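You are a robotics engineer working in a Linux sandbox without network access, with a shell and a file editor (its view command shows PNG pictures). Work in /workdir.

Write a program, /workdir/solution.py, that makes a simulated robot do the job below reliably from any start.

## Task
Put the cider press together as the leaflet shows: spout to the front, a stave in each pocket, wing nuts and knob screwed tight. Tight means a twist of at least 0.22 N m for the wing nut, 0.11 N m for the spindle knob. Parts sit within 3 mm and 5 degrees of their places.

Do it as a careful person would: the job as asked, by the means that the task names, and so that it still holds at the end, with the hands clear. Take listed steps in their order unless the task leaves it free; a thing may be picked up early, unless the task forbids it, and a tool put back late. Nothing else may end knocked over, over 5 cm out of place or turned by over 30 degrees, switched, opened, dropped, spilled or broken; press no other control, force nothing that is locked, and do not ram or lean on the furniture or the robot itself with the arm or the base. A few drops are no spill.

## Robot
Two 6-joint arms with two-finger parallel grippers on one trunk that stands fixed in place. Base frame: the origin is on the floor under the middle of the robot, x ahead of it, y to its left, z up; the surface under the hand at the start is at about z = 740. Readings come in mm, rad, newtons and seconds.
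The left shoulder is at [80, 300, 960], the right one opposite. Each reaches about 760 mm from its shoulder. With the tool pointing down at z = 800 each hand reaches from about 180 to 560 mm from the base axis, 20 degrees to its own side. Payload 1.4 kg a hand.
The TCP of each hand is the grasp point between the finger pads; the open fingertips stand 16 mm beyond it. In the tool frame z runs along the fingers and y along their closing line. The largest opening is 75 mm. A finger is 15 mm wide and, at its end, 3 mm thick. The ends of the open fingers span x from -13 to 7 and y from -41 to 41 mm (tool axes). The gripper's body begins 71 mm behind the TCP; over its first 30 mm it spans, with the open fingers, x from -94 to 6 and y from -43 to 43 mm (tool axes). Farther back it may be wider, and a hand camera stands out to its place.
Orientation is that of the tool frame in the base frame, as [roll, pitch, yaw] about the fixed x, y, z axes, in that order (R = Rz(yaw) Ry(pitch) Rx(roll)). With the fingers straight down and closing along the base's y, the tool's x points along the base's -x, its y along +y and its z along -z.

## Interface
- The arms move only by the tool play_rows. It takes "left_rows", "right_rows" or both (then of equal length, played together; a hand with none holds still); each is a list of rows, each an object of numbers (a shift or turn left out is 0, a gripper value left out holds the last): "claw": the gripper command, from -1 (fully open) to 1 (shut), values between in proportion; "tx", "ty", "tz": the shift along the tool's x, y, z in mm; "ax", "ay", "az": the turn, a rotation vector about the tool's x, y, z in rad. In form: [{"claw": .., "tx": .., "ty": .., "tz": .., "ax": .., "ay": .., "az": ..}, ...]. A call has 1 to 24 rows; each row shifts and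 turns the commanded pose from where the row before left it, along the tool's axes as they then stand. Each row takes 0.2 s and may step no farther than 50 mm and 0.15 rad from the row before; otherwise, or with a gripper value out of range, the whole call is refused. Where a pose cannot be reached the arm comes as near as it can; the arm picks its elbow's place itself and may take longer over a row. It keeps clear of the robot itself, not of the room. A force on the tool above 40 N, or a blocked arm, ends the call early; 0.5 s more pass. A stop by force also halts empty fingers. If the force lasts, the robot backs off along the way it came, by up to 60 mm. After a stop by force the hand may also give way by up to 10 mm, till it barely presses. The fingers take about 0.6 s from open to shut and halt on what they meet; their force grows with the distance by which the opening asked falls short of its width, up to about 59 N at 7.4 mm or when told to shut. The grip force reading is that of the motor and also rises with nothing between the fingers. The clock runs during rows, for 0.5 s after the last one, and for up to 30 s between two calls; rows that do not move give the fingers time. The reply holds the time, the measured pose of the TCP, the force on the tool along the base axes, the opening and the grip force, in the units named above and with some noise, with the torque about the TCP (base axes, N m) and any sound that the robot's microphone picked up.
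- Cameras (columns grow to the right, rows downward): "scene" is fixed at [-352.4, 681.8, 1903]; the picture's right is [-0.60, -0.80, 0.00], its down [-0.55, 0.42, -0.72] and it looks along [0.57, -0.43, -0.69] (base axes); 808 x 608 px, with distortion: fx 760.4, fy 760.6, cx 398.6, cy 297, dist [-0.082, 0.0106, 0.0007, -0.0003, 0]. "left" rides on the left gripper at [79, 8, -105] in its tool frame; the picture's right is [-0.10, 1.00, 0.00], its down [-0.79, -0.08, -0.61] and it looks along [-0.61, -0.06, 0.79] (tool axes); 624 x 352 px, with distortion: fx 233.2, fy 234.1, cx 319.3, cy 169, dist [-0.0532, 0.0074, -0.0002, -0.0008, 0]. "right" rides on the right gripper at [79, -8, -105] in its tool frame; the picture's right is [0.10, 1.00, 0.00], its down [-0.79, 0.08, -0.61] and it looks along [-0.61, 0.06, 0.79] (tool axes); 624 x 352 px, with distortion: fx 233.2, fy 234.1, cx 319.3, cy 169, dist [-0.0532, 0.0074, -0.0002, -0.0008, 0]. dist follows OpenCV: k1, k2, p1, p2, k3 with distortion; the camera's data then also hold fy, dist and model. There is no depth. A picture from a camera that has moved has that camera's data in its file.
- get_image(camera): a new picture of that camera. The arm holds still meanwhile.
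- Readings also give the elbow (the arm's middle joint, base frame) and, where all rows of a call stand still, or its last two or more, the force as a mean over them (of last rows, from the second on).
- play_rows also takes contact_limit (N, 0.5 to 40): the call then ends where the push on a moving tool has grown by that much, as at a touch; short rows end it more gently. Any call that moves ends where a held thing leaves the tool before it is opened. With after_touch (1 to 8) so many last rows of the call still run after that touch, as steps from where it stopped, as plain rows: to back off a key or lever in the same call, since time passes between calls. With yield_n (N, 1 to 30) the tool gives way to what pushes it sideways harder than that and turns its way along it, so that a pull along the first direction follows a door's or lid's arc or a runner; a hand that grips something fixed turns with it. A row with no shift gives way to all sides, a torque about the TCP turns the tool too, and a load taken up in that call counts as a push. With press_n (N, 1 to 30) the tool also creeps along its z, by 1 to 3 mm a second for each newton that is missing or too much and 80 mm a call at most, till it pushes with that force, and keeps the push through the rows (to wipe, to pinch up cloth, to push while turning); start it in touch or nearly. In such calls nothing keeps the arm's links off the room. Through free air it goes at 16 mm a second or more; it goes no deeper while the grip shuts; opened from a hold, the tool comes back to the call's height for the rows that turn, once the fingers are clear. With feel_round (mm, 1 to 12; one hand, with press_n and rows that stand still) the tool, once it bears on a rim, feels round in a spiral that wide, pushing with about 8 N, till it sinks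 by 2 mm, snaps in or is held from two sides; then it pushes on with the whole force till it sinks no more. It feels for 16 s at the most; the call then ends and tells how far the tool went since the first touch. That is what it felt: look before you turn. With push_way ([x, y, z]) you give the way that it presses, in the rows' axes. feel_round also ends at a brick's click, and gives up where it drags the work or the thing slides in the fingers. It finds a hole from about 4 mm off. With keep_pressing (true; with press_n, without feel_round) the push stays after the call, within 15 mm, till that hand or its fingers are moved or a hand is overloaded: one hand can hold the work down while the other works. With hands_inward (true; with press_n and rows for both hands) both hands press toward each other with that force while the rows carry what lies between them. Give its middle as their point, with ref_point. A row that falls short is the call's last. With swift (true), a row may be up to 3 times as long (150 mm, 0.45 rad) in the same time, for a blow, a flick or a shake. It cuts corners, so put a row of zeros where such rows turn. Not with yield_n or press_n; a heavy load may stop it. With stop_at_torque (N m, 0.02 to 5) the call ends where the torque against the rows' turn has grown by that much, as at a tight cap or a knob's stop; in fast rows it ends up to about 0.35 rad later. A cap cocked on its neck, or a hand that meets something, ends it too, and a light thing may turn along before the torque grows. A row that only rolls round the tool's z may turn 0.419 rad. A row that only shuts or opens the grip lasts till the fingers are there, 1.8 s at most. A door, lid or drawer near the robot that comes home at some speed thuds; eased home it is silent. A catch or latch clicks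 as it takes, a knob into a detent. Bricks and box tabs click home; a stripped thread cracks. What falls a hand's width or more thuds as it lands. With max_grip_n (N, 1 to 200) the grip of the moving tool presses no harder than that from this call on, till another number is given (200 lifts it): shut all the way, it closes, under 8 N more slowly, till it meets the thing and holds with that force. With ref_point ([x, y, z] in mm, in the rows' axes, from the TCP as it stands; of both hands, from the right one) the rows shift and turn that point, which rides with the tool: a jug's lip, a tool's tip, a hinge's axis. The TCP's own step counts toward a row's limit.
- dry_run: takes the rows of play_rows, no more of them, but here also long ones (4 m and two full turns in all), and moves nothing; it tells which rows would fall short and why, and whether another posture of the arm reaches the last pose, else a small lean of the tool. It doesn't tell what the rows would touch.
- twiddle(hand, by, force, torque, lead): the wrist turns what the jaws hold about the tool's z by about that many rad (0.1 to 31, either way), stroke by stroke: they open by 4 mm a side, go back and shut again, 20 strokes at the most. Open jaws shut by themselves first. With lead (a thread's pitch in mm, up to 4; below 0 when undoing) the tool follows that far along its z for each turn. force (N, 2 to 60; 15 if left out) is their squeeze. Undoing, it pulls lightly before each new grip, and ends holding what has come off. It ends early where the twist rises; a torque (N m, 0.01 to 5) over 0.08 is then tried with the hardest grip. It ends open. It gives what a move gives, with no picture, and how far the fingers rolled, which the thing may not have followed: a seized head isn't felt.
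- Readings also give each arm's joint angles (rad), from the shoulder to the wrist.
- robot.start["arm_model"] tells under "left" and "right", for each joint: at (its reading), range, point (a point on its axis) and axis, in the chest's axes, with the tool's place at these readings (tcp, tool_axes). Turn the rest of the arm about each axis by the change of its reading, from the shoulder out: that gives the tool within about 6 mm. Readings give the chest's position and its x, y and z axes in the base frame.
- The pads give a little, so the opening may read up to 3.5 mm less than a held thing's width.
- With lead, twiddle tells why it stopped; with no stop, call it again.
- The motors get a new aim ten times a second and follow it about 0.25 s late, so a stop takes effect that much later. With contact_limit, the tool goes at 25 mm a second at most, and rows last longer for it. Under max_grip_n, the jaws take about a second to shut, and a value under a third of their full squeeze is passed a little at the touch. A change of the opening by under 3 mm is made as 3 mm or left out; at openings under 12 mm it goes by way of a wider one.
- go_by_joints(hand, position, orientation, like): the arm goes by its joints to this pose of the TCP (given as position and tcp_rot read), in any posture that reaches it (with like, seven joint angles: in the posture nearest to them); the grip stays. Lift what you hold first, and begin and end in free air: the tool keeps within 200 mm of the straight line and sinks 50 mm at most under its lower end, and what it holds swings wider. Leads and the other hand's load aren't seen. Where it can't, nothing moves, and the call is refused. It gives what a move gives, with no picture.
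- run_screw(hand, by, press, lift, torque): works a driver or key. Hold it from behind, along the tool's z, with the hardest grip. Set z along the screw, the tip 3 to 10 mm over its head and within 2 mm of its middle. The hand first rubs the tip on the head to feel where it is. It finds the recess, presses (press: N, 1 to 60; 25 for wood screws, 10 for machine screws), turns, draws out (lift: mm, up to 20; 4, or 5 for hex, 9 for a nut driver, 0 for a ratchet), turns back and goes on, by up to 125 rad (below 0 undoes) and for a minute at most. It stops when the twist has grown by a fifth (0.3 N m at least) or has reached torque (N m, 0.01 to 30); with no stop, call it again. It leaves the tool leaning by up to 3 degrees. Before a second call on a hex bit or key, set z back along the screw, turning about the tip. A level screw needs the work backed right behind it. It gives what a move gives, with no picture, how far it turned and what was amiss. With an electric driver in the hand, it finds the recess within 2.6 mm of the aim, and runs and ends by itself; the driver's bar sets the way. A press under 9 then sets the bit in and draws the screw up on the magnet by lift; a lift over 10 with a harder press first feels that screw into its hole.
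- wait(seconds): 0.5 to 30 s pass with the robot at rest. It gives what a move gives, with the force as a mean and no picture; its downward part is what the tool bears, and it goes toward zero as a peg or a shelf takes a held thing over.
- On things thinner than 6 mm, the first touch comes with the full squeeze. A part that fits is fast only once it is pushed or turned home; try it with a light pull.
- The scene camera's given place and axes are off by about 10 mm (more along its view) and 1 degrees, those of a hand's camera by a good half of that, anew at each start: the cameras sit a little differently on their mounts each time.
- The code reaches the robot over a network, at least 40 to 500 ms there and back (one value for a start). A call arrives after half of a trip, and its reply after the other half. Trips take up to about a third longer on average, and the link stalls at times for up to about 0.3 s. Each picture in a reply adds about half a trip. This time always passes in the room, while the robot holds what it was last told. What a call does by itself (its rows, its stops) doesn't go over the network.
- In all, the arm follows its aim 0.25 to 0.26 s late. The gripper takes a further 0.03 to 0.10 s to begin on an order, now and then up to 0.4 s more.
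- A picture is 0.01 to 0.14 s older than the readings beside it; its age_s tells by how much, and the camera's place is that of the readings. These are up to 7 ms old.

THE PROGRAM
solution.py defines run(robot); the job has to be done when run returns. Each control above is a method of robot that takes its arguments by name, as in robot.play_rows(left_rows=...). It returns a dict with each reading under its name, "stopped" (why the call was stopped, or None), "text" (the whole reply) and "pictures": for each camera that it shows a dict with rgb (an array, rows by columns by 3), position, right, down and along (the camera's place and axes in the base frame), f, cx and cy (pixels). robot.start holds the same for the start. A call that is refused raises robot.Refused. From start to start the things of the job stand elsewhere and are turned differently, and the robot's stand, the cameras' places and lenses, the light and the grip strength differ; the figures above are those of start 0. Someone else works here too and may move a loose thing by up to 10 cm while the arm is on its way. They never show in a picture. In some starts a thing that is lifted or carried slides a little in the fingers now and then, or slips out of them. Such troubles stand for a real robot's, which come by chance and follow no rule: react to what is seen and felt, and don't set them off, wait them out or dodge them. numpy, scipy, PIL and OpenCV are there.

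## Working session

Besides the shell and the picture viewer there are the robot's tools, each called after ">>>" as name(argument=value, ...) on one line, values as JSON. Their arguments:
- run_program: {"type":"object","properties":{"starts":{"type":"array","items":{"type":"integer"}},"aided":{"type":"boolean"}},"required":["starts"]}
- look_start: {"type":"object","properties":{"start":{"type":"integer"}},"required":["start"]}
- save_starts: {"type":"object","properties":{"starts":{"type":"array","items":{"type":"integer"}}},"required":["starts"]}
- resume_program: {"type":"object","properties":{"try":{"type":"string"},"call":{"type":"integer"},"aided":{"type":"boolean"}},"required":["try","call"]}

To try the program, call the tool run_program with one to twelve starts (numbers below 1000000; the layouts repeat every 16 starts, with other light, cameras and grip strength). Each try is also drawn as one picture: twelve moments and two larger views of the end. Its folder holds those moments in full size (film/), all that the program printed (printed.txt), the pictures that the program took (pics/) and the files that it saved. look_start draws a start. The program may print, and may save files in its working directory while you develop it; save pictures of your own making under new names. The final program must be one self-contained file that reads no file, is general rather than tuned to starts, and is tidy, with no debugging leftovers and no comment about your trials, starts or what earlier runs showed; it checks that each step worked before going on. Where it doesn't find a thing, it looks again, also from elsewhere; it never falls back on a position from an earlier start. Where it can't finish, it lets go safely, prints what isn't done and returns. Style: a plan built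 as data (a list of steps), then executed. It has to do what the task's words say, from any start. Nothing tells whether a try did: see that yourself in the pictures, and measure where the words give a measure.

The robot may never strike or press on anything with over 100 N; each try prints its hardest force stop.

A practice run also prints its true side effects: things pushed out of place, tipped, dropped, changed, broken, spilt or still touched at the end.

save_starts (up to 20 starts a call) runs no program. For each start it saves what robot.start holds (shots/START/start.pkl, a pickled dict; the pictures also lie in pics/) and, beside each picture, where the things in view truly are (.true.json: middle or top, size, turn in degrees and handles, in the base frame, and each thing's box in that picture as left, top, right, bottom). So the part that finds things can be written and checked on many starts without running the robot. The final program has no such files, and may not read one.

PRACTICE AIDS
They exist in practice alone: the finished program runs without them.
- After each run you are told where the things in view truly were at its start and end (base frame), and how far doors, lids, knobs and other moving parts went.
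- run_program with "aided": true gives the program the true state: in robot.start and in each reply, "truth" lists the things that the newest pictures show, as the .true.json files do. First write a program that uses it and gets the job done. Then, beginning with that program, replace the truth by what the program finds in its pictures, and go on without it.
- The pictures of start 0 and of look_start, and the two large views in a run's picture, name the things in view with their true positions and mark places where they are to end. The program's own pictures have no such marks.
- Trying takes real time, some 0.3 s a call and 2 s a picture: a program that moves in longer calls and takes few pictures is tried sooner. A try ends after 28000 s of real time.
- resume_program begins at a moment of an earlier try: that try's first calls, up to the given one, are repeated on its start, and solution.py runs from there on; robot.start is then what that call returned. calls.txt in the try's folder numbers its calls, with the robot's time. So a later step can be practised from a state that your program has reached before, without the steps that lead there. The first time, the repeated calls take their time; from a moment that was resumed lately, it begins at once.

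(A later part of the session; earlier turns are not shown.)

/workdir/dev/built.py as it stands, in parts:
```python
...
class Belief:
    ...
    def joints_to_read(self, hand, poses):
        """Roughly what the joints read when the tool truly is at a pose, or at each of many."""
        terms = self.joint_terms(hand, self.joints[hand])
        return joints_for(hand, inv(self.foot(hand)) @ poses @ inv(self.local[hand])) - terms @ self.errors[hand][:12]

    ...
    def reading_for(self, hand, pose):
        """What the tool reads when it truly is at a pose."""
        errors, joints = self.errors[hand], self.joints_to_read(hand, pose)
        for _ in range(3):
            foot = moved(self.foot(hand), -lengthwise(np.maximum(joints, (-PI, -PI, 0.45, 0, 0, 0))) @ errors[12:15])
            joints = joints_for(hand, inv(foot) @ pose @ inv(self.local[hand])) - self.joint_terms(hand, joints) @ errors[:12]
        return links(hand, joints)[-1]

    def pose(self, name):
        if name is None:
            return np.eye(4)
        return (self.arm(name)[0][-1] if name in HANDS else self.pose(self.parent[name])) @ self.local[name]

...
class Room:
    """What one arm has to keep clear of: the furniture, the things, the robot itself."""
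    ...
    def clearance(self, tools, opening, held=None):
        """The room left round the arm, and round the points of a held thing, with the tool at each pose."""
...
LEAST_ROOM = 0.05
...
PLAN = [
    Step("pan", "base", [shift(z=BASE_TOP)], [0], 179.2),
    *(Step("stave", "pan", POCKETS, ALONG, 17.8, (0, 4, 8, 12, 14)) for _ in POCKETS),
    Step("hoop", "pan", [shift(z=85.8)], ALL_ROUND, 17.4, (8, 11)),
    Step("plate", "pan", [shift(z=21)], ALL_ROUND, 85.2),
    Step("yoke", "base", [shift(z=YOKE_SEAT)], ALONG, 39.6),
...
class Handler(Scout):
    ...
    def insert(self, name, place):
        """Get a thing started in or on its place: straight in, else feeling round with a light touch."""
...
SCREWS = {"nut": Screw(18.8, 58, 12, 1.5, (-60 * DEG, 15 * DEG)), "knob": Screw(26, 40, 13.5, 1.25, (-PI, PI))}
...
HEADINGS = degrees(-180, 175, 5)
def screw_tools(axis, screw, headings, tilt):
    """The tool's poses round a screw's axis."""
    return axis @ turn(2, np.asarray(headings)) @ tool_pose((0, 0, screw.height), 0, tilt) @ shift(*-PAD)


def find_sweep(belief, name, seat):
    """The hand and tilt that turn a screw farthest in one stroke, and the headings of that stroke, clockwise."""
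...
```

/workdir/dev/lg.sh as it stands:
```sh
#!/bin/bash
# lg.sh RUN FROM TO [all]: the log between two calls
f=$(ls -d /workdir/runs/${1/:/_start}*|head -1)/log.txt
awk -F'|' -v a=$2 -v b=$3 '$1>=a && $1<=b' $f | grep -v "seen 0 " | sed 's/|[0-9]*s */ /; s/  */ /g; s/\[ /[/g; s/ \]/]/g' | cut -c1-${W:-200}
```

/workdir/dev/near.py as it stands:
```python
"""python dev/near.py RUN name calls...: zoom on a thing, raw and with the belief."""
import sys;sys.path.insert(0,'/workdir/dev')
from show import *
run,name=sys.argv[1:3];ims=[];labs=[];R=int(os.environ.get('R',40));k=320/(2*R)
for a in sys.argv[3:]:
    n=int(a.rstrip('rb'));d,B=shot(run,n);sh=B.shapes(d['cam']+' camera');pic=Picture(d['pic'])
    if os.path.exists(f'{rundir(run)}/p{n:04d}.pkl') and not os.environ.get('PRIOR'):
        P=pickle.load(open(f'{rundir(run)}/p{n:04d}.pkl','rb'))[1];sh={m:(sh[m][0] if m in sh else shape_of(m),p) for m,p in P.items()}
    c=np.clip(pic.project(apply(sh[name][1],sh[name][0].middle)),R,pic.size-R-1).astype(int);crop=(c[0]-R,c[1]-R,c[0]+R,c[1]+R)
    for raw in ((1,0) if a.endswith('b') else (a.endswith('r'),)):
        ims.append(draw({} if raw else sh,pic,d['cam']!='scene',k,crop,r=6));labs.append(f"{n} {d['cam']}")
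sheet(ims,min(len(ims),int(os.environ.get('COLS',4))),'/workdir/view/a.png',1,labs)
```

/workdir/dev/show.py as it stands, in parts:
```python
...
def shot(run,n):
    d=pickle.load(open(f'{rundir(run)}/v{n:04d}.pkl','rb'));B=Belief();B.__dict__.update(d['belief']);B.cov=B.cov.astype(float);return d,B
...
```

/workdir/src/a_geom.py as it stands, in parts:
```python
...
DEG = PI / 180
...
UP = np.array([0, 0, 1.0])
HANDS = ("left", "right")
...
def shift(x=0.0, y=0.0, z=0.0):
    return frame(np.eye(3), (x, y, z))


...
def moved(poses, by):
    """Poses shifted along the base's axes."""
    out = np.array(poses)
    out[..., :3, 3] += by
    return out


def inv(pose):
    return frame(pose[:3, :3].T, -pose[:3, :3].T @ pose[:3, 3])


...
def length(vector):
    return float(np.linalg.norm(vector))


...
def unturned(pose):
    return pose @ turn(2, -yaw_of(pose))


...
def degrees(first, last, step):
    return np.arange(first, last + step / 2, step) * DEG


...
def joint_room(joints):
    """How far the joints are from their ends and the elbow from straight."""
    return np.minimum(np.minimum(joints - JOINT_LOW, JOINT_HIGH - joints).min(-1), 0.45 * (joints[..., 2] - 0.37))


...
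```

View /workdir/view/a.png

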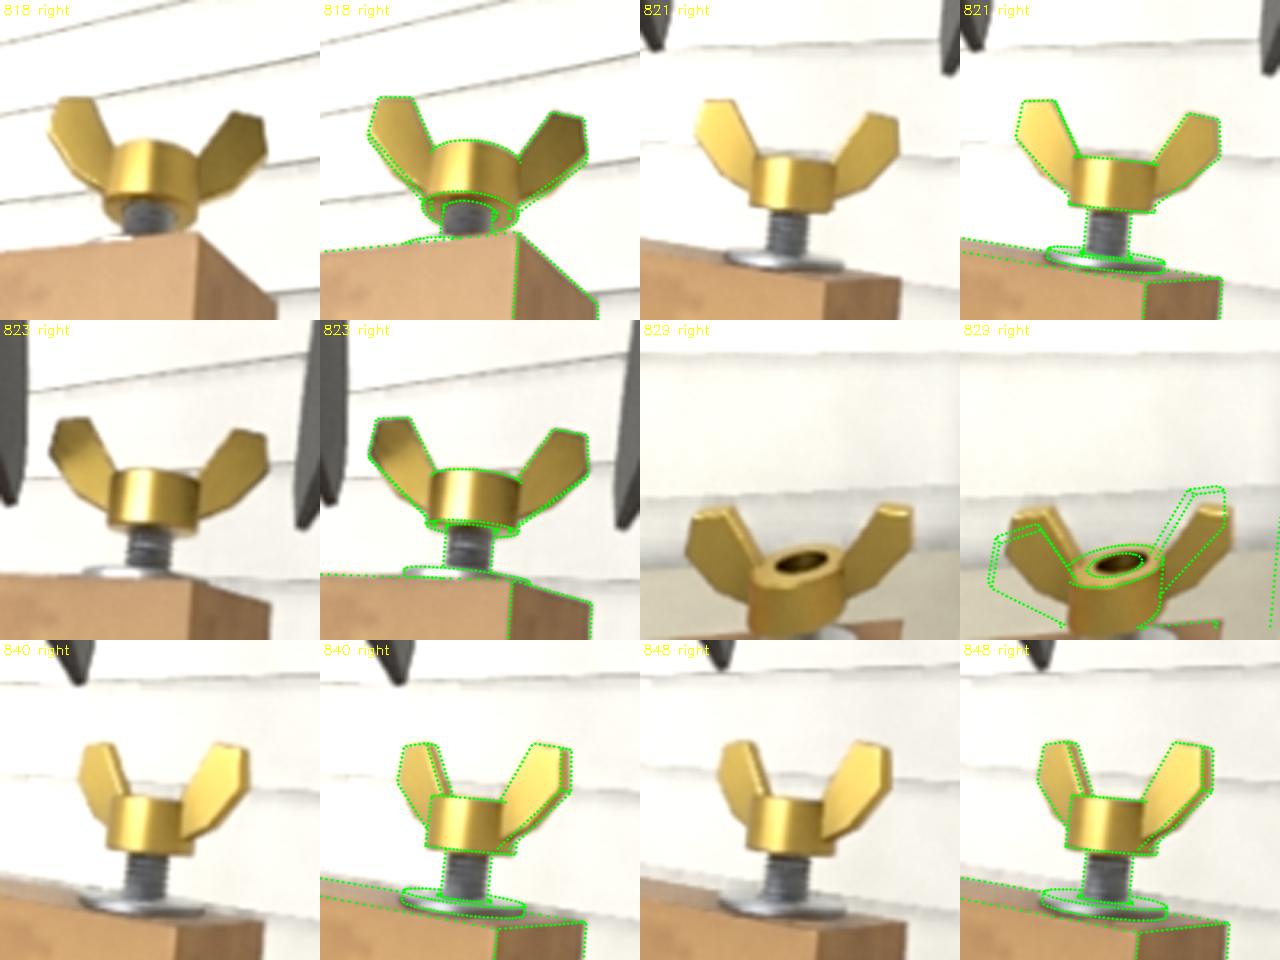

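```bash
cd /workdir; W=120 dev/lg.sh 040:101 838 888 | grep -vE "(ok|NO) sup|INSPECT|travel"; cat src/l_arms.py; cat src/c_hand.py | sed -n 1,60p
```

```text
839 play 7 r [588.9 -21.8 986.3] F[-3.9 -2.4 -0.1] T[-0.02, 0.05, 0.04] w58.0
841 play 8 r [593.7 -19.6 980.4] F[-2.6 -0.1 0.] T[-0.06, 0.02, -0.06] w58.0
842 play 1 r [594.2 -19.3 986.] F[-5.3 -1.3 -2.3] T[0.05, -0.07, 0.0] w0.0
842 MISHAP the fingers closed to 0.0 mm on the nut 1
843 play 22 r [553.8 -19.4 1049.3] F[0. 0.3 -0.1] T[0.0, -0.04, 0.04] w74.9
845 play 8 r [572.2 -31.5 1014.8] F[-0.8 1.1 -1.9] T[0.07, -0.03, -0.03] w58.0
847 play 7 r [589.9 -21.8 989.2] F[-2.2 -1.4 0.5] T[0.0, 0.08, -0.01] w58.0
849 play 8 r [591.8 -21.2 982.1] F[-5.4 -0.5 -1.9] T[-0.02, 0.07, -0.06] w58.0
850 play 1 r [593.3 -20. 986.] F[1.5 -0.1 0.9] T[0.0, 0.03, -0.01] w0.0
850 MISHAP the fingers closed to 0.0 mm on the nut 1
851 play 22 r [553. -20.7 1044.5] F[-4.3 -3.9 -2.6] T[0.0, -0.01, 0.02] w74.9
853 play 8 r [571.9 -31.1 1014.5] F[4.1 2.8 1.4] T[-0.06, 0.11, -0.02] w57.7
855 play 7 r [589.3 -21.5 990.] F[-0.1 -0.1 0.7] T[-0.05, 0.02, 0.02] w57.7
857 play 8 r [592. -21.3 983.] F[-6.9 -0.3 0.1] T[-0.08, -0.01, -0.06] w57.7
858 play 1 r [593.4 -20.2 985.2] F[-0.4 -0.7 0.1] T[0.02, 0.03, 0.03] w0.0
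858 MISHAP the fingers closed to 0.0 mm on the nut 1
859 play 4 r [584.4 -58. 1044.] F[7.9 1.3 0.4] T[-0.01, 0.0, 0.03] w0.0
860 play 19 r [556.1 -0.5 998.5] F[3.3 3. 1.4] T[-0.03, 0.03, 0.1] w74.6
862 play 8 r [576.4 -14.4 986.1] F[3.2 1.3 0.5] T[-0.05, 0.07, 0.0] w57.5
864 play 4 r [591.9 -5.1 957.2] F[-4.4 -1.9 -0.6] T[-0.02, -0.02, 0.0] w57.5
866 play 8 r [597.9 -8.1 950.2] F[9.7 1.8 -0.2] T[-0.06, 0.14, -0.07] w57.5
867 play 1 r [600.5 -6.8 955.9] F[3. 0.6 0.9] T[0.01, 0.2, 0.0] w17.7
868 play 15 {'stop_at_torque': 0.22} r [593.4 0.2 963.8] F[-7.3 -9.3 -2.5] T[0.04, 0.06, 0.15] w17.7
869 play 1 r [594.2 0.5 966.5] F[-1.6 -1.6 -0.8] T[0.02, 0.04, 0.03] w57.7
871 play 2 r [593.9 0.5 964.6] F[7.5 6.5 0.2] T[0.0, 0.07, -0.05] w57.7
872 play 1 r [592.6 -1.9 963.8] F[-1. -0.7 0.] T[0.1, -0.1, -0.01] w17.2
873 play 2 {'stop_at_torque': 0.22} r [592.7 0.6 967.6] F[-7.5 -8. -0.3] T[0.1, 0.08, 0.09] w16.6
874 play 1 r [593.9 0. 964.4] F[0.4 -0.6 -0.4] T[0.02, 0.02, 0.0] w58.0
876 play 15 r [598.4 -7.2 950.2] F[-1.2 0.1 -0.1] T[-0.06, 0.04, -0.09] w58.0
877 play 1 r [599.4 -6.5 957.2] F[2.9 0.6 0.8] T[0.04, 0.2, 0.0] w16.6
878 play 15 {'stop_at_torque': 0.22} r [592.6 0.5 965.5] F[-5.6 -5.2 -1.] T[0.03, -0.06, 0.01] w16.6
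879 play 1 r [594.1 -0.1 967.7] F[0. -1.6 0.5] T[0.0, 0.0, -0.01] w58.0
881 play 5 r [594.4 -3.2 959.2] F[0.5 1.4 -2.9] T[0.08, -0.1, -0.04] w58.0
882 play 1 r [594.4 -3.6 958.5] F[1.9 0. 0.6] T[0.02, 0.03, -0.01] w16.6
883 play 5 {'stop_at_torque': 0.22} r [594.1 -0.5 965.9] F[-6.4 -7.1 0.1] T[-0.02, -0.04, 0.09] w16.6
884 play 1 r [594.2 -0.8 965.9] F[-0.9 -1.3 0.] T[-0.02, -0.01, 0.04] w57.7
886 play 15 r [597.8 -7. 949.] F[8.7 1.2 0.4] T[0.01, 0.06, -0.04] w57.7
887 play 1 r [599.4 -6.3 966.2] F[0.4 -0.3 1.9] T[-0.09, -0.01, -0.02] w1.8
887 MISHAP the fingers closed to 1.8 mm on the nut 1
888 play 4 r [592.9 -12.5 943.7] F[6.4 11.6 -9.3] T[0.17, 0.22, -0.04] w1.8
# ---------------------------------------------------------------- moving the arms

# How far each joint trails its aim for friction, and how far it gives for each N m.
DEADBAND = np.array([0.05, 0.24, 0.16, 0.08, 0.08, 0.08]) * DEG
SOFTNESS = np.array([0.72, 0.72, 0.72, 5.7, 5.7, 5.7]) * DEG
ROW_MM, ROW_RAD, MOST_ROWS = 32.0, 0.11, 24
NO_PUSH = np.zeros(3)


class Mishap(Exception):
    """Something went otherwise than planned; a new look and a new try may mend it."""


class Arms:
    """The robot's controls, with the belief kept up to date."""

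    def __init__(self, robot):
        self.robot, self.reply, self.belief = robot, robot.start, Belief()
        self.belief.begin(self.reply, self.reply["pictures"]["scene"])
        self.aim = {hand: tool_read(self.reply, hand) for hand in HANDS}
        self.sag = {hand: np.zeros(6) for hand in HANDS}

    def view(self, camera):
        return View(self.belief, camera, self.robot.get_image(camera=camera)["pictures"][camera])

    def play(self, hand, aims, opening=None, **options):
        """Command the tool through some poses; the answer says whether it got through them."""
        aims = [pose for a, b in zip([self.aim[hand], *aims], aims) for pose in line(a, b, 48, 0.145)]
        rows = [dict(zip(("tx", "ty", "tz", "ax", "ay", "az"), six_of(inv(a) @ b).tolist()))
                for a, b in zip([self.aim[hand], *aims], aims)]
        if opening is not None:
            rows[0]["claw"] = float(np.clip(1 - 2 * opening / FULL_OPENING, -1, 1))
        for k in range(0, len(rows), MOST_ROWS):
            self.reply = self.robot.play_rows(**{hand + "_rows": rows[k:k + MOST_ROWS]}, **options)
            self.belief.read(self.reply)
            if self.reply["stopped"] or "out of reach" in self.reply["text"]:
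                self.aim[hand] = tool_read(self.reply, hand)
                return False
        self.aim[hand] = aims[-1]
        return True

    def drive(self, hand, joints, opening=None, push=None, **options):
        """Take the joints through some readings, leading each by its friction and its load.

        A push (N, in the base's axes) is what the tool would exert if it were held at those readings.  Without one
        the way is taken to be free, and what the arm falls short tells the load's weight.
        """
        belief, frames = self.belief, links(hand, joints)
        weight, centre = belief.load(hand)
        went = np.diff(np.r_[[belief.joints[hand]], joints], axis=0)
        lead = DEADBAND * np.clip(went / (0.15 * DEG), -1, 1) + self.sag[hand]
        lead += SOFTNESS * joint_torques(frames, centre, weight * UP + (0 if push is None else push))
        done = self.play(hand, list(links(hand, joints + lead)[-1]), opening, **options)
        self.short = joints[-1] - belief.joints[hand]
        if done and push is None:
            short, per_newton = self.short.copy(), SOFTNESS * joint_torques(frames, centre, UP)[-1]
            for name in belief.children(hand):
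                more = per_newton @ short / (per_newton @ per_newton + (1.2 * DEG / weight) ** 2)
                belief.weights[kind_of(name)] += more
                short -= more * per_newton
            self.sag[hand] = np.clip(self.sag[hand] + short - 0.7 * np.clip(short, -0.2 * DEG, 0.2 * DEG), -DEG, DEG)
        return done

    def follow(self, hand, postures, opening=None):
        """Go by the joints through some postures, halting briefly at each."""
        joints = []
        for start, end in zip([self.belief.joints[hand], *postures], postures):
            tools = links(hand, np.linspace(start, end, 9))[-1]
            rows = 8 * np.max([gap(a, b) for a, b in zip(tools, tools[1:])], 0) / (ROW_MM, ROW_RAD)
            part = np.linspace(0, 1, math.ceil(rows.max() * 1.15) + 2)[1:, None]
            joints += list(start + (end - start) * (part - 0.15 * np.sin(2 * PI * part) / (2 * PI)))
        return self.drive(hand, np.array(joints), opening)

    def trace(self, hand, poses, push=NO_PUSH, **options):
        """Go through some true poses while in touch with something."""
        tools = np.array([self.belief.reading_for(hand, pose) for pose in poses])
        return self.drive(hand, joints_for(hand, tools), push=push, **options)

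    def twist(self, hand, axis):
        """The torque (N m) with which the last move left the tool pressing clockwise about a frame's z."""
        twists = adjoint(inv(axis)) @ joint_twists(self.belief.arm(hand)[0])
        return -np.linalg.solve(twists.T, self.short / SOFTNESS)[5]

    def steer(self, hand, pose, pace=ROW_MM, opening=None, **options):
        """Go straight to where the tool truly is at a pose."""
        tools = line(tool_read(self.reply, hand), self.belief.reading_for(hand, pose), pace, ROW_RAD)
        return self.drive(hand, joints_for(hand, tools), opening, **options)
# ---------------------------------------------------------------- the gripper

# Lines that a hand's camera sees on its own open gripper (the right one; the left one is its mirror image).
GRIPPER_LINES = (
    ((5.9, -40.6, 12.8), (6.5, -44.8, -13.3), (5.5, -61.2, -50.0), (3.8, -62.5, -67.6)),
    ((3.9, -37.8, 15.5), (-7.9, -37.3, 12.9), (-44.6, -39.35, -28.5)),
    ((5.8, 40.6, 12.9), (6.2, 44.8, -12.6), (6.3, 62.4, -54.7), (6.15, 62.45, -62.7), (-33.8, 61.9, -63.0)),
    ((3.4, 37.85, 15.8), (-7.6, 37.3, 13.3), (-56.2, 40.4, -40.8)),
    ((6.65, -27.1, -64.7), (6.6, -6.5, -64.65)), ((3.05, -2.15, -65.0), (5.65, -2.75, -74.3)),
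    ((1.2, -63.0, -69.6), (-37.2, -63.1, -69.5)), ((6.15, 62.45, -62.7), (4.0, 44.4, -61.7)),
    ((-1.1, -0.9, -71.0), (-1.0, 17.5, -71.05)), ((6.4, -23.2, -81.15), (6.35, 22.2, -81.1)),
    ((6.35, -23.2, -77.75), (7.2, 22.4, -78.25)))
FULL_OPENING = 75.0
FINGERTIP = 16.0


def gripper_wire(hand):
    wires = [np.array(wire) * (1, -SIDE[hand], 1) for wire in GRIPPER_LINES]
    return Shape([], [pair for wire in wires for pair in zip(wire, wire[1:])])


def camera_mount(hand):
    """Where a hand's camera is meant to sit in the tool's frame."""
    along = unit(np.array([-0.609, -0.0605 * SIDE[hand], 0.791]))
    right = unit(np.cross(along, (0, 0, 1.0)))
    return frame(np.c_[right, np.cross(along, right), along], (79, 7.8 * SIDE[hand], -105))


def slab(sections, stuff):
    """A solid through level rectangles, each given as z, (x from, to), (y from, to)."""
    points = np.array([(xs[i], ys[j], z) for z, xs, ys in sections for i, j in ((0, 0), (1, 0), (1, 1), (0, 1))], float)
    last = 4 * len(sections) - 4
    faces = [[3, 2, 1, 0], [last, last + 1, last + 2, last + 3]]
    for k, i in itertools.product(range(0, last, 4), range(4)):
        a, b = k + i, k + (i + 1) % 4
        faces += [[a, b, b + 4], [a, b + 4, a + 4]]
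    return points, faces, stuff


# A finger from root to tip: z, how far back it reaches in x, and its thickness.  Its front is at x = 6.3.
FINGER = ((-70, -93, 25.5), (-53, -93, 25), (-44, -62, 21), (-13, -31, 7.5), (13, -8, 3), (16, -4, 2.5))


@functools.lru_cache(None)
def gripper_shape(opening, grow=0.0):
    """The fingers, the body and the camera, grown all round by a margin."""
    pieces = [block((-94, 7 + grow), (-44 - grow, 44 + grow), (-101, -62 + grow), "black")]
    for sign in (-1, 1):
        pieces.append(slab([(z + grow * (z > 0), (back - grow, 6.3 + grow),
                             sorted((sign * (opening / 2 - grow), sign * (opening / 2 + thick + grow))))
                            for z, back, thick in FINGER], "black"))
    solids = [box((-94, 7), (-44, 44), (-101, -62))]
    solids += [box((back, 6.3), (-opening / 2 - thick, opening / 2 + thick), (z, below[0]))
               for (z, back, thick), below in zip(FINGER, FINGER[1:])]
    return Shape(pieces, solids=solids)


def boxes(stuff, *ranges):
    return Shape([block(*r, stuff) for r in ranges], solids=[box(*r) for r in ranges])
```

```bash
cd /workdir; cat dev/show.py | head -20; cat > dev/t50.py <<'E'
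import sys;sys.path.insert(0,'/workdir/dev')
from show import *
np.set_printoptions(precision=1,suppress=True,linewidth=190)
for n in map(int,sys.argv[2:]):
    d,B=shot(sys.argv[1],n)
    name='nut 1'
    seat=min(PLAN[15].seats,key=lambda s:length((inv(s)@B.local[name])[:2,3]))
    h,t,H=find_sweep(B,name,seat);print(n,h,t/DEG,H/DEG,'parent',B.parent[name],'z',(inv(seat)@B.local[name])[:3,3])
    ax=unturned(B.pose('base')@seat)@shift(z=(inv(seat)@B.local[name])[2,3])
    T=screw_tools(ax,SCREWS['nut'],H,t)
    print('hand',B.pose(h)[:3,3],'joints',B.joints[h]/DEG)
    for k in (0,len(H)//2,-1):print(T[k][:3,3],B.joints_to_read(h,T[k])/DEG,B.reading_for(h,T[k])[:3,3])
    home=unturned(B.pose('base')@seat)
    for hand,tilt in itertools.product(HANDS,degrees(0,70,10)):
        tools=screw_tools(home,SCREWS['nut'],HEADINGS,tilt)
        free=joint_room(B.joints_to_read(hand,np.array([tools,moved(tools,12*UP)]))).min(0)>LEAST_ROOM
        cl=Room(B,hand,[name],False).clearance(tools,58)>0
        if n==int(sys.argv[2]):print(hand[0],'%2d'%round(tilt/DEG),''.join('#' if f and c else 'o' if f else '.' for f,c in zip(free,cl)))
E
python dev/t50.py 040:101 821 838 840; sed -n 95,205p src/a_geom.py
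```

```text
"""python dev/show.py RUN call call ... : pictures with the belief after each was used."""
import sys;sys.path.insert(0,'/workdir/dev')
from built import *
import pickle,glob,os
exec(open('/workdir/dev/viz.py').read())
def rundir(r): return sorted(glob.glob('/workdir/runs/'+r.replace(':','_start')+'*'))[0]
def shot(run,n):
    d=pickle.load(open(f'{rundir(run)}/v{n:04d}.pkl','rb'));B=Belief();B.__dict__.update(d['belief']);B.cov=B.cov.astype(float);return d,B
if __name__=='__main__':
    run=sys.argv[1];ims=[];labs=[];k=float(os.environ.get('K',1.5));crop=eval(os.environ.get('CROP','None'))
    for a in sys.argv[2:]:
        n=int(a.rstrip('r'));d,B=shot(run,n);sh=B.shapes(d['cam']+' camera');pic=Picture(d['pic'])
        if os.path.exists(f'{rundir(run)}/p{n:04d}.pkl') and not os.environ.get('PRIOR'):
            P=pickle.load(open(f'{rundir(run)}/p{n:04d}.pkl','rb'))[1];sh={m:(sh[m][0] if m in sh else shape_of(m),p) for m,p in P.items()}
        ims.append(draw({} if a.endswith('r') else sh,pic,d['cam']!='scene',k if d['cam']!='scene' or crop else k*.58,crop,r=4));labs.append(f"{n} {d['cam']}")
    sheet(ims,int(os.environ.get('COLS',2 if len(ims)>1 else 1)),'/workdir/view/a.png',1,labs)
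821 right 70.0 [ 85.  80.  75.  70.  65.  60.  55.  50.  45.  40.  35.  30.  25.  20.  15.  10.   5.   0.  -5. -10. -15. -20. -25.] parent base z [0.7 0.  9.3]
hand [576.7 -15.1 993.3] joints [28.7 28.2 93.  -8.4  0.8  3.4]
[600.7  -9.1 966.6] [ 16.3  62.5  33.4  42.3 -59.  -37.8] [598.1  -8.1 958.3]
[594.3  -5.1 966.6] [ 28.8  34.3  89.8 -11.6   0.9   3.8] [595.   -5.9 957.6]
[593.9   2.5 966.6] [41.9 57.2 43.5 34.4 61.7 42.5] [592.6  -1.  967.5]
l  0 ........................................................................
l 10 ........................................................................
l 20 ........................................................................
l 30 ........................................................................
l 40 ........................................................................
l 50 .......................###############..................................
l 60 .....................oooo################...............................
l 70 ...................oooooooo###############..............................
r  0 ........................................................................
r 10 ........................................................................
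r 20 ........................................................................
r 30 ........................................................................
r 40 ........................................................................
r 50 ...................................##############.......................
r 60 .................................###################....................
r 70 ...............................#######################..................
838 right 70.0 [ 85.  80.  75.  70.  65.  60.  55.  50.  45.  40.  35.  30.  25.  20.  15.  10.   5.   0.  -5. -10. -15. -20. -25.] parent base z [ 0.1 -0.3  8.9]
hand [ 569.   -30.6 1026.3] joints [27.7 23.2 92.8 -3.6  0.9  3.5]
[600.7  -9.1 966.2] [ 16.3  62.4  33.5  42.2 -59.  -37.9] [598.1  -8.1 958. ]
[594.3  -5.1 966.2] [ 28.8  34.4  89.8 -11.7   0.9   3.7] [595.   -5.9 957.4]
[593.9   2.5 966.2] [41.9 57.2 43.6 34.3 61.7 42.5] [592.6  -1.  967.2]
840 right 70.0 [ 85.  80.  75.  70.  65.  60.  55.  50.  45.  40.  35.  30.  25.  20.  15.  10.   5.   0.  -5. -10. -15. -20. -25.] parent base z [ 0.  -0.4  8.9]
hand [588.3 -20.9 995.4] joints [27.8 29.6 90.4 -7.4  1.1  3.6]
[600.7  -9.1 966.3] [ 16.4  62.5  33.3  42.4 -58.9 -37.9] [598.   -7.7 957.9]
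[594.3  -5.1 966.3] [ 28.8  34.3  89.8 -11.6   0.9   3.7] [594.7  -5.6 957.4]
[593.9   2.5 966.3] [41.9 57.2 43.6 34.4 61.7 42.5] [592.1  -0.6 967.3]
    return length(six[:3]), length(six[3:])


def line(a, b, far, angle):
    """Poses after a on the straight way to b, no farther apart than that."""
    count = max(math.ceil(max(np.divide(gap(a, b), (far, angle)))), 1)
    return np.array([blend(a, b, (k + 1) / count) for k in range(count)])


def length(vector):
    return float(np.linalg.norm(vector))


def unit(vectors):
    return vectors / np.maximum(np.linalg.norm(vectors, axis=-1, keepdims=True), 1e-9)


def wrap(angle, period=2 * PI):
    return (angle + period / 2) % period - period / 2


def yaw_of(pose):
    return math.atan2(pose[1, 0] - pose[0, 1], pose[0, 0] + pose[1, 1])


def unturned(pose):
    return pose @ turn(2, -yaw_of(pose))


def lean_of(pose):
    return math.acos(min(1.0, max(-1.0, pose[2, 2])))


def degrees(first, last, step):
    return np.arange(first, last + step / 2, step) * DEG


def spread(mm, deg):
    """Covariance of a pose from its standard deviations, each one number or three."""
    return np.diag(np.r_[np.broadcast_to(mm, 3), np.broadcast_to(deg, 3) * DEG] ** 2)


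def tool_pose(point, heading=0.0, tilt=0.0):
    """The tool at a point, its closing line level, its fingers tilted from straight down toward the heading."""
    return stand(*point, heading) @ turn(1, PI - tilt)


# ---------------------------------------------------------------- the arms

JOINT_LOW = np.array([-2.58, -1.536, 0.035, -1.536, -1.536, -2.059])
JOINT_HIGH = np.array([2.58, 2.059, 3.054, 1.536, 1.536, 2.059])
JOINT_AXES = (2, 1, 1, 1, 0, 2)
JOINT_STEPS = (shift(), shift(20), shift(0, 0, 264), shift(-60, 0, 245), shift(0, 0, 74.05), shift())
WRIST_TO_TCP = np.array([44, 0, 166.3])
FOREARM, FOREARM_BEND = math.hypot(60, 245), math.atan2(60, 245)


def shoulder(hand):
    return np.array([60.0, 300.0 * SIDE[hand], 960.0])


def tool_read(reply, hand):
    return frame(Rotation.from_euler("xyz", reply[hand + "_tcp_rot"]).as_matrix(), reply[hand + "_position"])


def links(hand, joints):
    """The frames of the six links and of the tool."""
    pose, out = shift(*shoulder(hand)), []
    for k, (axis, step) in enumerate(zip(JOINT_AXES, JOINT_STEPS)):
        pose = pose @ step @ turn(axis, joints[..., k])
        out.append(pose)
    return out + [pose @ shift(*WRIST_TO_TCP)]


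def joints_for(hand, poses):
    """The joint angles that put the tool at a pose, or at each of many; too far off, the elbow comes out straight."""
    x, y, z = np.moveaxis(poses[..., :3, 3] - poses[..., :3, :3] @ WRIST_TO_TCP - shoulder(hand), -1, 0)
    swing = np.arctan2(y, x)
    rot = turn(2, -swing) @ poses
    pitch = (np.arctan2(rot[..., 0, 2], rot[..., 2, 2]) + 0.5) % (2 * PI) - 0.5
    out, up = np.hypot(x, y) - 20 - 74.05 * np.sin(pitch), z - 74.05 * np.cos(pitch)
    bend = np.arccos(np.clip((out * out + up * up - 264 ** 2 - FOREARM ** 2) / (2 * 264 * FOREARM), -1, 1))
    lift = np.arctan2(out, up) - np.arctan2(FOREARM * np.sin(bend), 264 + FOREARM * np.cos(bend))
    elbow = bend + FOREARM_BEND
    return np.stack([swing, lift, elbow, pitch - lift - elbow, np.arcsin(np.clip(-rot[..., 1, 2], -1, 1)),
                     np.arctan2(rot[..., 1, 0], rot[..., 1, 1])], -1)


def joint_room(joints):
    """How far the joints are from their ends and the elbow from straight."""
    return np.minimum(np.minimum(joints - JOINT_LOW, JOINT_HIGH - joints).min(-1), 0.45 * (joints[..., 2] - 0.37))


def lengthwise(joints):
    """The part of a shift (3 by 3) that an arm cannot take up because it is nearly straight."""
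    bend = joints[2] - FOREARM_BEND
    along = (turn(2, joints[0]) @ turn(1, joints[1] + bend / 2))[:3, 2]
    return np.outer(along, along) / (1 + (bend / 0.17) ** 2)


def joint_twists(frames):
    """The twist, in the base frame, that each joint gives the tool (6 by 6)."""
    axes = np.array([f[:3, axis] for f, axis in zip(frames, JOINT_AXES)])
    return np.c_[np.cross([f[:3, 3] for f in frames[:6]], axes), axes].T


def joint_torques(frames, point, force):
    """The torques (N m) that a force at a point of the tool's frame puts on the joints."""
    point = frames[-1][..., :3, :3] @ point + frames[-1][..., :3, 3]
    return np.stack([(np.cross(point - f[..., :3, 3], force) * f[..., :3, axis]).sum(-1)
                     for f, axis in zip(frames, JOINT_AXES)], -1) / 1000
```

```bash
cd /workdir; W=260 dev/lg.sh 040:101 825 838 | grep -vE "(ok|NO) sup|INSPECT|travel";W=260 dev/lg.sh 040:101 858 862 | grep -vE "(ok|NO) sup|INSPECT|travel"; cat runs/040_start*/log.txt | grep -E " play " | sed -E 's/.* w[0-9.]+//' | sed -E 's/[0-9.]+/N/g' | sort | uniq -c | sort -rn | cut -c1-260 | head -20; sed -n 1,12p runs/040_start101/calls.txt | cut -c1-200; grep -E "^ *82[5-8]" runs/040_start101/calls.txt | cut -c1-300
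```

```text
825 play 1 r [600.7 -5.5 967.1] F[-2.3 -0.5 3.] T[-0.09, 0.01, -0.09] w1.8
825 MISHAP the fingers closed to 1.8 mm on the nut 1
826 play 4 r [596.9 -8.2 953.9] F[1.9 8.9 -9.5] T[0.49, 0.14, 0.02] w1.8
827 play 24 r [530.1 -88.7 1097.2] F[4.7 4.2 3.] T[0.04, 0.01, 0.06] w74.9
828 play 3 r [550.8 -94. 1059.3] F[0.3 0.4 0.4] T[0.0, 0.07, -0.02] w74.9
830 play 19 l [632. 81.7 1012.7] F[-9.4 3.4 -3.7] T[-0.03, -0.03, 0.02] w74.9
831 FIND nut 1
832 play 22 r [510.8 -29.5 1034.4] F[0.3 -0.3 0.4] T[-0.06, 0.04, -0.02] w74.9
834 play 23 r [535.5 -85.5 1036.5] F[0.7 0.2 -0.1] T[0.02, -0.02, 0.05] w74.9
836 play 19 l [291.9 346.6 1086.6] F[1. -0.4 0.4] T[0.03, -0.05, -0.01] w74.9
837 play 11 r [570.1 -32.3 1016.9] F[-2.5 -0.7 -0.2] T[0.05, -0.03, -0.05] w58.0
858 play 1 r [593.4 -20.2 985.2] F[-0.4 -0.7 0.1] T[0.02, 0.03, 0.03] w0.0
858 MISHAP the fingers closed to 0.0 mm on the nut 1
859 play 4 r [584.4 -58. 1044.] F[7.9 1.3 0.4] T[-0.01, 0.0, 0.03] w0.0
860 play 19 r [556.1 -0.5 998.5] F[3.3 3. 1.4] T[-0.03, 0.03, 0.1] w74.6
862 play 8 r [576.4 -14.4 986.1] F[3.2 1.3 0.5] T[-0.05, 0.07, 0.0] w57.5
   5260 
    159  stops so far: N, the hardest at N N
     20  stopped in row N (left hand): the torque grew by the amount asked; the commanded pose is now the measured one
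      8  stopped in row N (right hand): the torque grew by the amount asked; the commanded pose is now the measured one
      7  stopped in row N (left hand): the held thing left the tool; the commanded pose is now the measured one
      4  stops so far: N, the hardest at N N stopped in row N (left hand): the torque grew by the amount asked; the commanded pose is now the measured one
      3  stopped in row N (right hand): the held thing left the tool; the commanded pose is now the measured one
      1  stops so far: N, the hardest at N N stopped in row N (right hand): the force on the tool passed its limit at N N (the readings are from after the stop); the commanded pose is now the measured one
      1  stops so far: N, the hardest at N N stopped in row N (left hand): the force on the tool passed its limit at N N (the readings are from after the stop); the commanded pose is now the measured one
      1  heard: thud stopped in row N (left hand): the held thing left the tool; the commanded pose is now the measured one
1 6.3 s play_rows
2 11.7 s play_rows
3 13.3 s play_rows
4 13.4 s get_image
5 26.3 s play_rows
6 26.4 s get_image
7 30.6 s play_rows
8 30.8 s get_image
9 33.5 s play_rows
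10 33.6 s get_image
11 36.2 s play_rows
12 36.3 s get_image
825 1560.6 s play_rows
826 1562.0 s play_rows
827 1567.7 s play_rows
828 1568.9 s play_rows
```

```bash
cd /workdir; W=130 dev/lg.sh 040:103 657 1335 | grep -E "FETCH|PUT|MISHAP|FIND|seek| off " | head -70; echo; W=130 dev/lg.sh 040:107 466 1335 | grep -E "FETCH|PUT|MISHAP|FIND|seek" | head -40
```

```text
665 PUT nut 2 None [291.1 255.3 749.4] yaw -160 tilt 2 drop 0.0
672 off nut 2 [5.1 0.5 -1.] [0.4 0.1 -3.3]
672 FETCH nut 2 left w 45 tilt 11 at [286.7 252.6 749.9]
681 MISHAP the fingers closed to 29.1 mm on the nut 2
685 FETCH nut 2 left w 45 tilt 14 at [289.5 256.9 755.]
694 PUT nut 2 None [289.4 255. 749.4] yaw 180 tilt 16 drop 0.0
701 off nut 2 [0.1 1.2 -0.2] [-0.5 0.7 18.4]
701 FETCH nut 2 left w 10 tilt 2 at [289.3 254.8 750.6]
712 PUT nut 2 None [284.5 0.9 749.4] yaw 80 tilt 20 drop 0.0
720 off nut 2 [7.7 3.6 -3.1] [2.2 -0.4 -14.6]
720 FETCH nut 2 right w 10 tilt 6 at [282.8 9. 753.]
730 PUT nut 2 None [285.1 2.5 749.4] yaw 60 tilt 20 drop 0.0
737 off nut 2 [-4.9 2.8 -0.2] [-0.1 0.4 14.1]
737 FETCH nut 2 left w 10 tilt 6 at [282.5 -1.7 752.2]
750 PUT nut 2 None [284.5 0.9 749.4] yaw 80 tilt 19 drop 0.0
757 off nut 2 [6.9 1.7 -0.1] [-0.6 -3.7 -14.6]
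757 FETCH nut 2 right w 10 tilt 6 at [285.6 7.7 751.1]
767 PUT nut 2 None [285.1 2.5 749.4] yaw 60 tilt 21 drop 0.0
774 off nut 2 [2.4 2. -1.] [0.7 -0.5 -19.1]
774 MISHAP the nut 2 does not get to its place
776 FETCH nut 2 right w 10 tilt 2 at [286.6 7.2 748.9]
785 PUT nut 2 None [285.1 2.5 749.4] yaw 60 tilt 20 drop 0.0
792 off nut 2 [-3.4 2.4 0.4] [-0.3 0.3 14.3]
792 FETCH nut 2 left w 10 tilt 6 at [283.7 -0.6 751.8]
803 PUT nut 2 None [285.1 2.5 749.4] yaw 60 tilt 20 drop 0.0
810 off nut 2 [5. 3.5 -0.1] [1.8 -0.1 -13.6]
810 FETCH nut 2 left w 45 tilt 14 at [287.5 6.9 752.9]
812 MISHAP the hand has no room at the nut 2
816 FETCH nut 2 right w 10 tilt 2 at [285.1 4.9 748.5]
826 PUT nut 2 None [285.1 2.5 749.4] yaw 60 tilt 21 drop 0.0
833 off nut 2 [-5.9 2.4 -0.9] [2.1 0.4 14.9]
833 FETCH nut 2 left w 10 tilt 5 at [281.3 -2.2 751.8]
845 PUT nut 2 None [284.5 0.9 749.4] yaw 80 tilt 21 drop 0.0
852 off nut 2 [4.4 1.4 0.8] [1.3 0.7 -15.7]
852 FETCH nut 2 right w 10 tilt 5 at [286. 5. 750.8]
862 PUT nut 2 None [285.1 2.5 749.4] yaw 60 tilt 20 drop 0.0
869 off nut 2 [-3.5 2.9 -0.3] [1.3 0.3 15.6]
869 FETCH nut 2 left w 10 tilt 5 at [283. -0.3 752.3]
882 PUT nut 2 None [284.5 0.9 749.4] yaw 80 tilt 20 drop 0.0
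889 off nut 2 [3.9 1.5 -0.] [0.6 0.6 -14.4]
889 FETCH nut 2 right w 10 tilt 6 at [285.2 4.7 750.9]
900 PUT nut 2 None [285.1 2.5 749.4] yaw 60 tilt 20 drop 0.0
907 off nut 2 [-4.8 2.4 0.6] [1.9 0.5 13.8]
907 MISHAP the nut 2 does not get to its place
909 FETCH nut 2 left w 10 tilt 3 at [284. -0.3 748.9]
920 PUT nut 2 None [284.5 0.9 749.4] yaw 80 tilt 20 drop 0.0
927 off nut 2 [5.5 2.3 -1.5] [-1.8 1.4 -15.]
927 FETCH nut 2 right w 10 tilt 5 at [284. 6.6 751.7]
939 PUT nut 2 None [285.1 2.5 749.4] yaw 60 tilt 21 drop 0.0
946 off nut 2 [1. 2.6 -0.8] [1.1 -1.6 -19.3]
946 FETCH nut 2 right w 10 tilt 1 at [284.9 3.8 752.]
955 PUT nut 2 None [285.1 2.5 749.4] yaw 60 tilt 20 drop 0.0
962 off nut 2 [-1.8 2.5 -1.] [2. 0.2 15.3]
962 FETCH nut 2 left w 10 tilt 5 at [283.3 1.4 751.9]
973 PUT nut 2 None [284.5 0.9 749.4] yaw 80 tilt 20 drop 0.0
980 off nut 2 [-1.6 0.8 -0.9] [1.7 5.5 18.8]
980 FETCH nut 2 left w 10 tilt 1 at [283.3 -0.6 750.2]
989 PUT nut 2 None [285.1 2.5 749.4] yaw 60 tilt 19 drop 0.0
996 off nut 2 [4.7 3. -1.8] [3.1 0.1 -13.3]
996 MISHAP the nut 2 does not get to its place
998 FETCH nut 2 right w 10 tilt 3 at [284.8 5.3 749.]
1009 PUT nut 2 None [285.1 2.5 749.4] yaw 60 tilt 20 drop 0.0
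1016 off nut 2 [-4.9 2.1 -0.6] [0.1 0.1 15.1]
1016 FETCH nut 2 left w 10 tilt 5 at [282.1 -1.4 751.5]
1026 PUT nut 2 None [284.5 0.9 749.4] yaw 80 tilt 19 drop 0.0
1033 off nut 2 [-1.7 1.6 -0.9] [2.5 4.2 19.1]
1033 FETCH nut 2 left w 10 tilt 2 at [283.3 -0.6 751.]
1043 PUT nut 2 None [284.5 0.9 749.4] yaw 80 tilt 19 drop 0.0
1050 off nut 2 [5.5 2.7 -1.6] [1. -0.7 -14.3]
1050 FETCH nut 2 right w 10 tilt 6 at [283.8 6.5 752.1]

473 PUT nut 2 base [0. -102. 213.1] yaw 150 tilt 20 drop 9
483 MISHAP the nut 2 has slipped out of the fingers
484 FIND nut 2
572 FETCH nut 1 left w 10 tilt 3 at [319.5 132.6 749.3]
581 PUT nut 1 None [265.1 62.5 749.4] yaw 60 tilt 11 drop 0.0
588 FETCH nut 1 right w 10 tilt 1 at [265.1 64.3 752.3]
600 PUT nut 1 None [265.1 57.5 749.4] yaw 120 tilt 20 drop 0.0
607 FETCH nut 1 left w 10 tilt 6 at [266.2 54.4 754.5]
620 PUT nut 1 None [266.2 63.8 749.4] yaw 40 tilt 21 drop 0.0
627 FETCH nut 1 right w 10 tilt 4 at [271.1 67.7 753.7]
641 PUT nut 1 None [265.1 62.5 749.4] yaw 60 tilt 10 drop 0.0
648 FETCH nut 1 right w 45 tilt 14 at [263.1 59.2 753.4]
652 MISHAP the hand has no room at the nut 1
656 FETCH nut 1 left w 10 tilt 12 at [263.9 60.7 749.3]
668 PUT nut 1 None [265.1 62.5 749.4] yaw 60 tilt 30 drop 0.0
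675 FETCH nut 1 right w 10 tilt 6 at [266.6 67.4 752.]
686 PUT nut 1 None [265.1 57.5 749.4] yaw 120 tilt 20 drop 0.0
693 FETCH nut 1 right w 10 tilt 2 at [264.7 55.5 754.8]
703 PUT nut 1 None [265.1 57.5 749.4] yaw 120 tilt 20 drop 0.0
710 FETCH nut 1 left w 45 tilt 13 at [266.9 54.9 755.2]
714 MISHAP the hand has no room at the nut 1
717 FETCH nut 1 left w 10 tilt 2 at [264.7 58.6 748.8]
726 PUT nut 1 None [266.2 63.8 749.4] yaw 40 tilt 20 drop 0.0
733 FETCH nut 1 left w 10 tilt 27 at [270.3 66.8 753.8]
743 PUT nut 1 None [265.1 62.5 749.4] yaw 60 tilt 10 drop 0.0
750 FETCH nut 1 right w 10 tilt 8 at [263.8 64.2 751.8]
762 PUT nut 1 None [265.1 57.5 749.4] yaw 120 tilt 20 drop 0.0
769 FETCH nut 1 left w 10 tilt 7 at [269.3 53.8 755.]
779 PUT nut 1 None [266.2 63.8 749.4] yaw 40 tilt 20 drop 0.0
786 FETCH nut 1 right w 10 tilt 4 at [270.1 68.2 754.1]
797 PUT nut 1 None [265.1 62.5 749.4] yaw 60 tilt 9 drop 0.0
804 MISHAP the nut 1 does not get to its place
807 FETCH nut 1 right w 10 tilt 2 at [265.9 67.6 749.4]
815 PUT nut 1 None [265.1 57.5 749.4] yaw 120 tilt 20 drop 0.0
822 FETCH nut 1 left w 10 tilt 9 at [267.5 50.4 755.8]
834 PUT nut 1 None [266.2 63.8 749.4] yaw 40 tilt 20 drop 0.0
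841 FETCH nut 1 left w 10 tilt 21 at [262.9 62.4 751.]
850 PUT nut 1 None [265.1 62.5 749.4] yaw 60 tilt 38 drop 0.0
857 FETCH nut 1 right w 10 tilt 4 at [265.3 64.9 750.9]
869 PUT nut 1 None [265.1 57.5 749.4] yaw 120 tilt 20 drop 0.0
```

```bash
cd /workdir; W=130 dev/lg.sh 040:103 657 722 | grep -vE "(ok|NO) sup" | head -75; R=45 python dev/near.py 040:103 "nut 2" 659b 672b 701b 720b 737b 757b
```

```text
657 play 21 l [287.5 258.5 821.9] F[0.2 -0.7 1.3] T[0.01, 0.07, 0.04] w22.3
659 play 3 l [289.6 255.2 789.6] F[-2.7 0.9 0.3] T[-0.06, -0.02, 0.04] w22.3
661 play 2 l [289.7 254.9 767.] F[-1.1 -0.7 0.9] T[-0.01, 0.02, 0.03] w22.3
662 play 1 l [292.1 256. 768.4] F[0.3 -0.8 0.1] T[0.06, -0.01, 0.02] w22.3
663 play 1 l [291.8 256.2 768.6] F[0.1 0.1 -0.5] T[0.0, 0.02, -0.04] w10.3
664 play 3 l [292.4 255.7 788.2] F[-0.9 0.5 -1.4] T[0.0, -0.04, -0.04] w10.3
665 hold nut 2 left True [-0.1 -0.5 -0.2] [-1.5 -0.2 0.1]
665 PUT nut 2 None [291.1 255.3 749.4] yaw -160 tilt 2 drop 0.0
665 travel left
666 play 11 l [289.7 251.6 810.8] F[0.8 -0.3 -1.2] T[0.01, 0.0, 0.06] w10.3
667 hold nut 2 left True [0.6 0.2 -0.7] [-0.1 -0.1 0.1]
668 play 3 l [287.3 252. 770.7] F[-1.9 -0.2 1.] T[0.02, -0.01, 0.03] w10.3
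669 play 2 l [287.6 252.1 767.5] F[-0.8 0.5 4.2] T[-0.01, -0.05, 0.02] w10.2
670 play 1 l [285.5 251.1 766.1] F[0.5 0.1 1.5] T[0.02, 0.01, 0.0] w22.2
671 play 4 l [283.5 252.4 815.1] F[0.6 -0.4 -1.2] T[0.01, -0.02, 0.0] w22.2
672 off nut 2 [5.1 0.5 -1.] [0.4 0.1 -3.3]
672 FETCH nut 2 left w 45 tilt 11 at [286.7 252.6 749.9]
672 travel left
673 play 18 l [273.4 263.9 812.2] F[4. 1.9 -1.4] T[0.02, 0.07, -0.05] w57.2
675 play 3 l [275.1 262.7 780.3] F[-1.1 0.6 1.5] T[0.02, 0.04, -0.01] w57.2
677 play 2 l [278.6 262.8 759.5] F[-3. 1.3 11.6] T[0.02, 0.36, -0.07] w57.3
678 play 1 l [278.3 262.1 760.2] F[0.5 0.3 -1.5] T[0.03, 0.02, 0.02] w57.3
679 play 1 l [278.5 262.7 759.9] F[-1.2 1. 1.9] T[-0.08, 0.04, -0.07] w57.2
680 play 1 l [278.9 263.5 759.8] F[-0.5 -0.2 -0.3] T[0.0, 0.04, -0.02] w57.3
681 play 1 l [286.6 259.5 768.5] F[-1.5 -0.2 1.7] T[-0.01, -0.04, -0.01] w29.1 stopped in row 1 (left hand): the held thing left t
681 MISHAP the fingers closed to 29.1 mm on the nut 2
682 play 1 l [288.2 264.3 768.2] F[-0.2 -0.2 -0.3] T[-0.03, -0.04, -0.03] w57.2
683 play 4 l [282.7 272.4 818.7] F[-0.3 -0.8 -2.4] T[0.0, -0.07, 0.03] w57.2
683 INSPECT nut 2
684 play 15 l [278.5 251.5 828.7] F[-3.2 0.1 0.4] T[-0.06, 0.07, 0.03] w75.0
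685 FETCH nut 2 left w 45 tilt 14 at [289.5 256.9 755.]
685 travel left
686 play 16 l [277.2 271.6 809.4] F[3. 1.9 -1.4] T[-0.04, -0.06, -0.03] w57.0
688 play 3 l [280.5 269.4 777.1] F[-1. -1.4 2.1] T[0.07, 0.09, 0.04] w57.0
690 play 2 l [280.4 266. 756.7] F[-1.7 0.4 5.8] T[0.24, 0.01, 0.02] w56.9
691 play 1 l [282.8 266.9 756.9] F[-2.1 -0.8 2.2] T[0.18, -0.08, -0.01] w56.9
692 play 1 l [282.8 266.6 756.9] F[-1.2 -0.6 2.3] T[-0.04, -0.04, -0.05] w44.4
693 play 3 l [283.9 267.6 776.4] F[-0.1 0.1 -2.4] T[-0.01, -0.05, 0.02] w44.4
694 hold nut 2 left True [-1. -0.2 0.3] [0.1 0.8 0.6]
694 PUT nut 2 None [289.4 255. 749.4] yaw 180 tilt 16 drop 0.0
694 travel left
695 play 9 l [289.2 256.8 802.1] F[1.1 0.9 -1.3] T[-0.07, -0.01, 0.0] w44.4
696 hold nut 2 left True [-0. 0.1 0.1] [0.1 -0.4 -0.3]
697 play 3 l [287.6 257.3 765.4] F[-0.9 1.4 2.2] T[-0.01, 0.06, 0.0] w44.4
698 play 2 l [286.1 258.3 761.1] F[-2. 0.2 3.6] T[-0.02, 0.0, 0.03] w44.4
699 play 1 l [285. 258.8 761.4] F[-0.4 0.5 1.8] T[-0.03, -0.01, -0.01] w57.4
700 play 4 l [285.4 253.1 811.2] F[0.7 0.6 -1.4] T[-0.03, -0.01, -0.04] w57.4
701 off nut 2 [0.1 1.2 -0.2] [-0.5 0.7 18.4]
701 FETCH nut 2 left w 10 tilt 2 at [289.3 254.8 750.6]
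701 travel left
702 play 18 l [290. 253.2 819.6] F[1.9 -1.8 -1.4] T[0.05, -0.03, 0.02] w22.4
704 play 3 l [288.5 253.5 790.2] F[0.4 -0.8 1.4] T[0.03, 0.05, 0.02] w22.4
706 play 2 l [286.6 253.8 766.8] F[-2.2 -0.4 3.] T[0.02, 0.05, 0.04] w22.4
707 play 1 l [292.9 253.8 768.5] F[-2.4 0.1 1.1] T[0.02, -0.02, 0.02] w22.4
708 play 1 l [292.1 253.2 768.3] F[0.6 -0.6 -0.5] T[-0.01, 0.02, 0.04] w22.4
709 play 1 l [290.6 253.5 768.4] F[0.2 -0.1 0.5] T[0.01, 0.01, 0.03] w22.4
710 play 1 l [290.5 253.4 768.4] F[0. 0.6 -0.3] T[-0.01, 0.0, 0.0] w10.1
711 play 3 l [289.7 254.9 787.9] F[0.6 0. -1.1] T[0.01, -0.06, 0.04] w10.1
712 hold nut 2 left True [0.9 0. -0.2] [0.9 -0.3 0.2]
712 PUT nut 2 None [284.5 0.9 749.4] yaw 80 tilt 20 drop 0.0
712 travel left
713 play 24 l [286.1 73.4 838.9] F[-0.5 -0.4 2.2] T[0.1, 0.04, 0.06] w10.1
714 play 7 l [288.8 -13.3 813.] F[-1.4 4.1 1.4] T[0.01, 0.03, -0.01] w10.1
715 hold nut 2 left True [0.2 -0.1 -0.] [-0.4 0.1 -0.]
716 play 3 l [283.5 -14.6 778.6] F[0.3 0.1 0.6] T[0.04, 0.05, -0.03] w10.1
717 play 2 l [284.5 -13. 773.4] F[-2.4 2. 1.7] T[-0.01, -0.02, -0.01] w10.1
718 play 1 l [281.3 -10.6 770.7] F[0.6 0.4 -0.1] T[0.03, 0.03, -0.01] w22.1
719 play 4 l [281.5 1.7 819.6] F[2. -1.6 -1.8] T[-0.03, -0.08, 0.04] w22.1
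720 off nut 2 [7.7 3.6 -3.1] [2.2 -0.4 -14.6]
720 FETCH nut 2 right w 10 tilt 6 at [282.8 9. 753.]
721 play 22 l [293. 345.6 1089.3] F[-0.9 -0.1 -0.6] T[0.02, -0.05, -0.04] w22.1
721 travel right
722 play 22 r [287.3 18. 823.2] F[0.9 0.2 1.9] T[-0.04, 0.05, 0.0] w22.3Traceback (most recent call last):
  File "/workdir/dev/near.py", line 6, in <module>
    n=int(a.rstrip('rb'));d,B=shot(run,n);sh=B.shapes(d['cam']+' camera');pic=Picture(d['pic'])
                              ~~~~^^^^^^^
  File "/workdir/dev/show.py", line 8, in shot
    d=pickle.load(open(f'{rundir(run)}/v{n:04d}.pkl','rb'));B=Belief();B.__dict__.update(d['belief']);B.cov=B.cov.astype(float);return d,B
                  ~~~~^^^^^^^^^^^^^^^^^^^^^^^^^^^^^^^^^^^^
FileNotFoundError: [Errno 2] No such file or directory: '/workdir/runs/040_start103/v0659.pkl'
```

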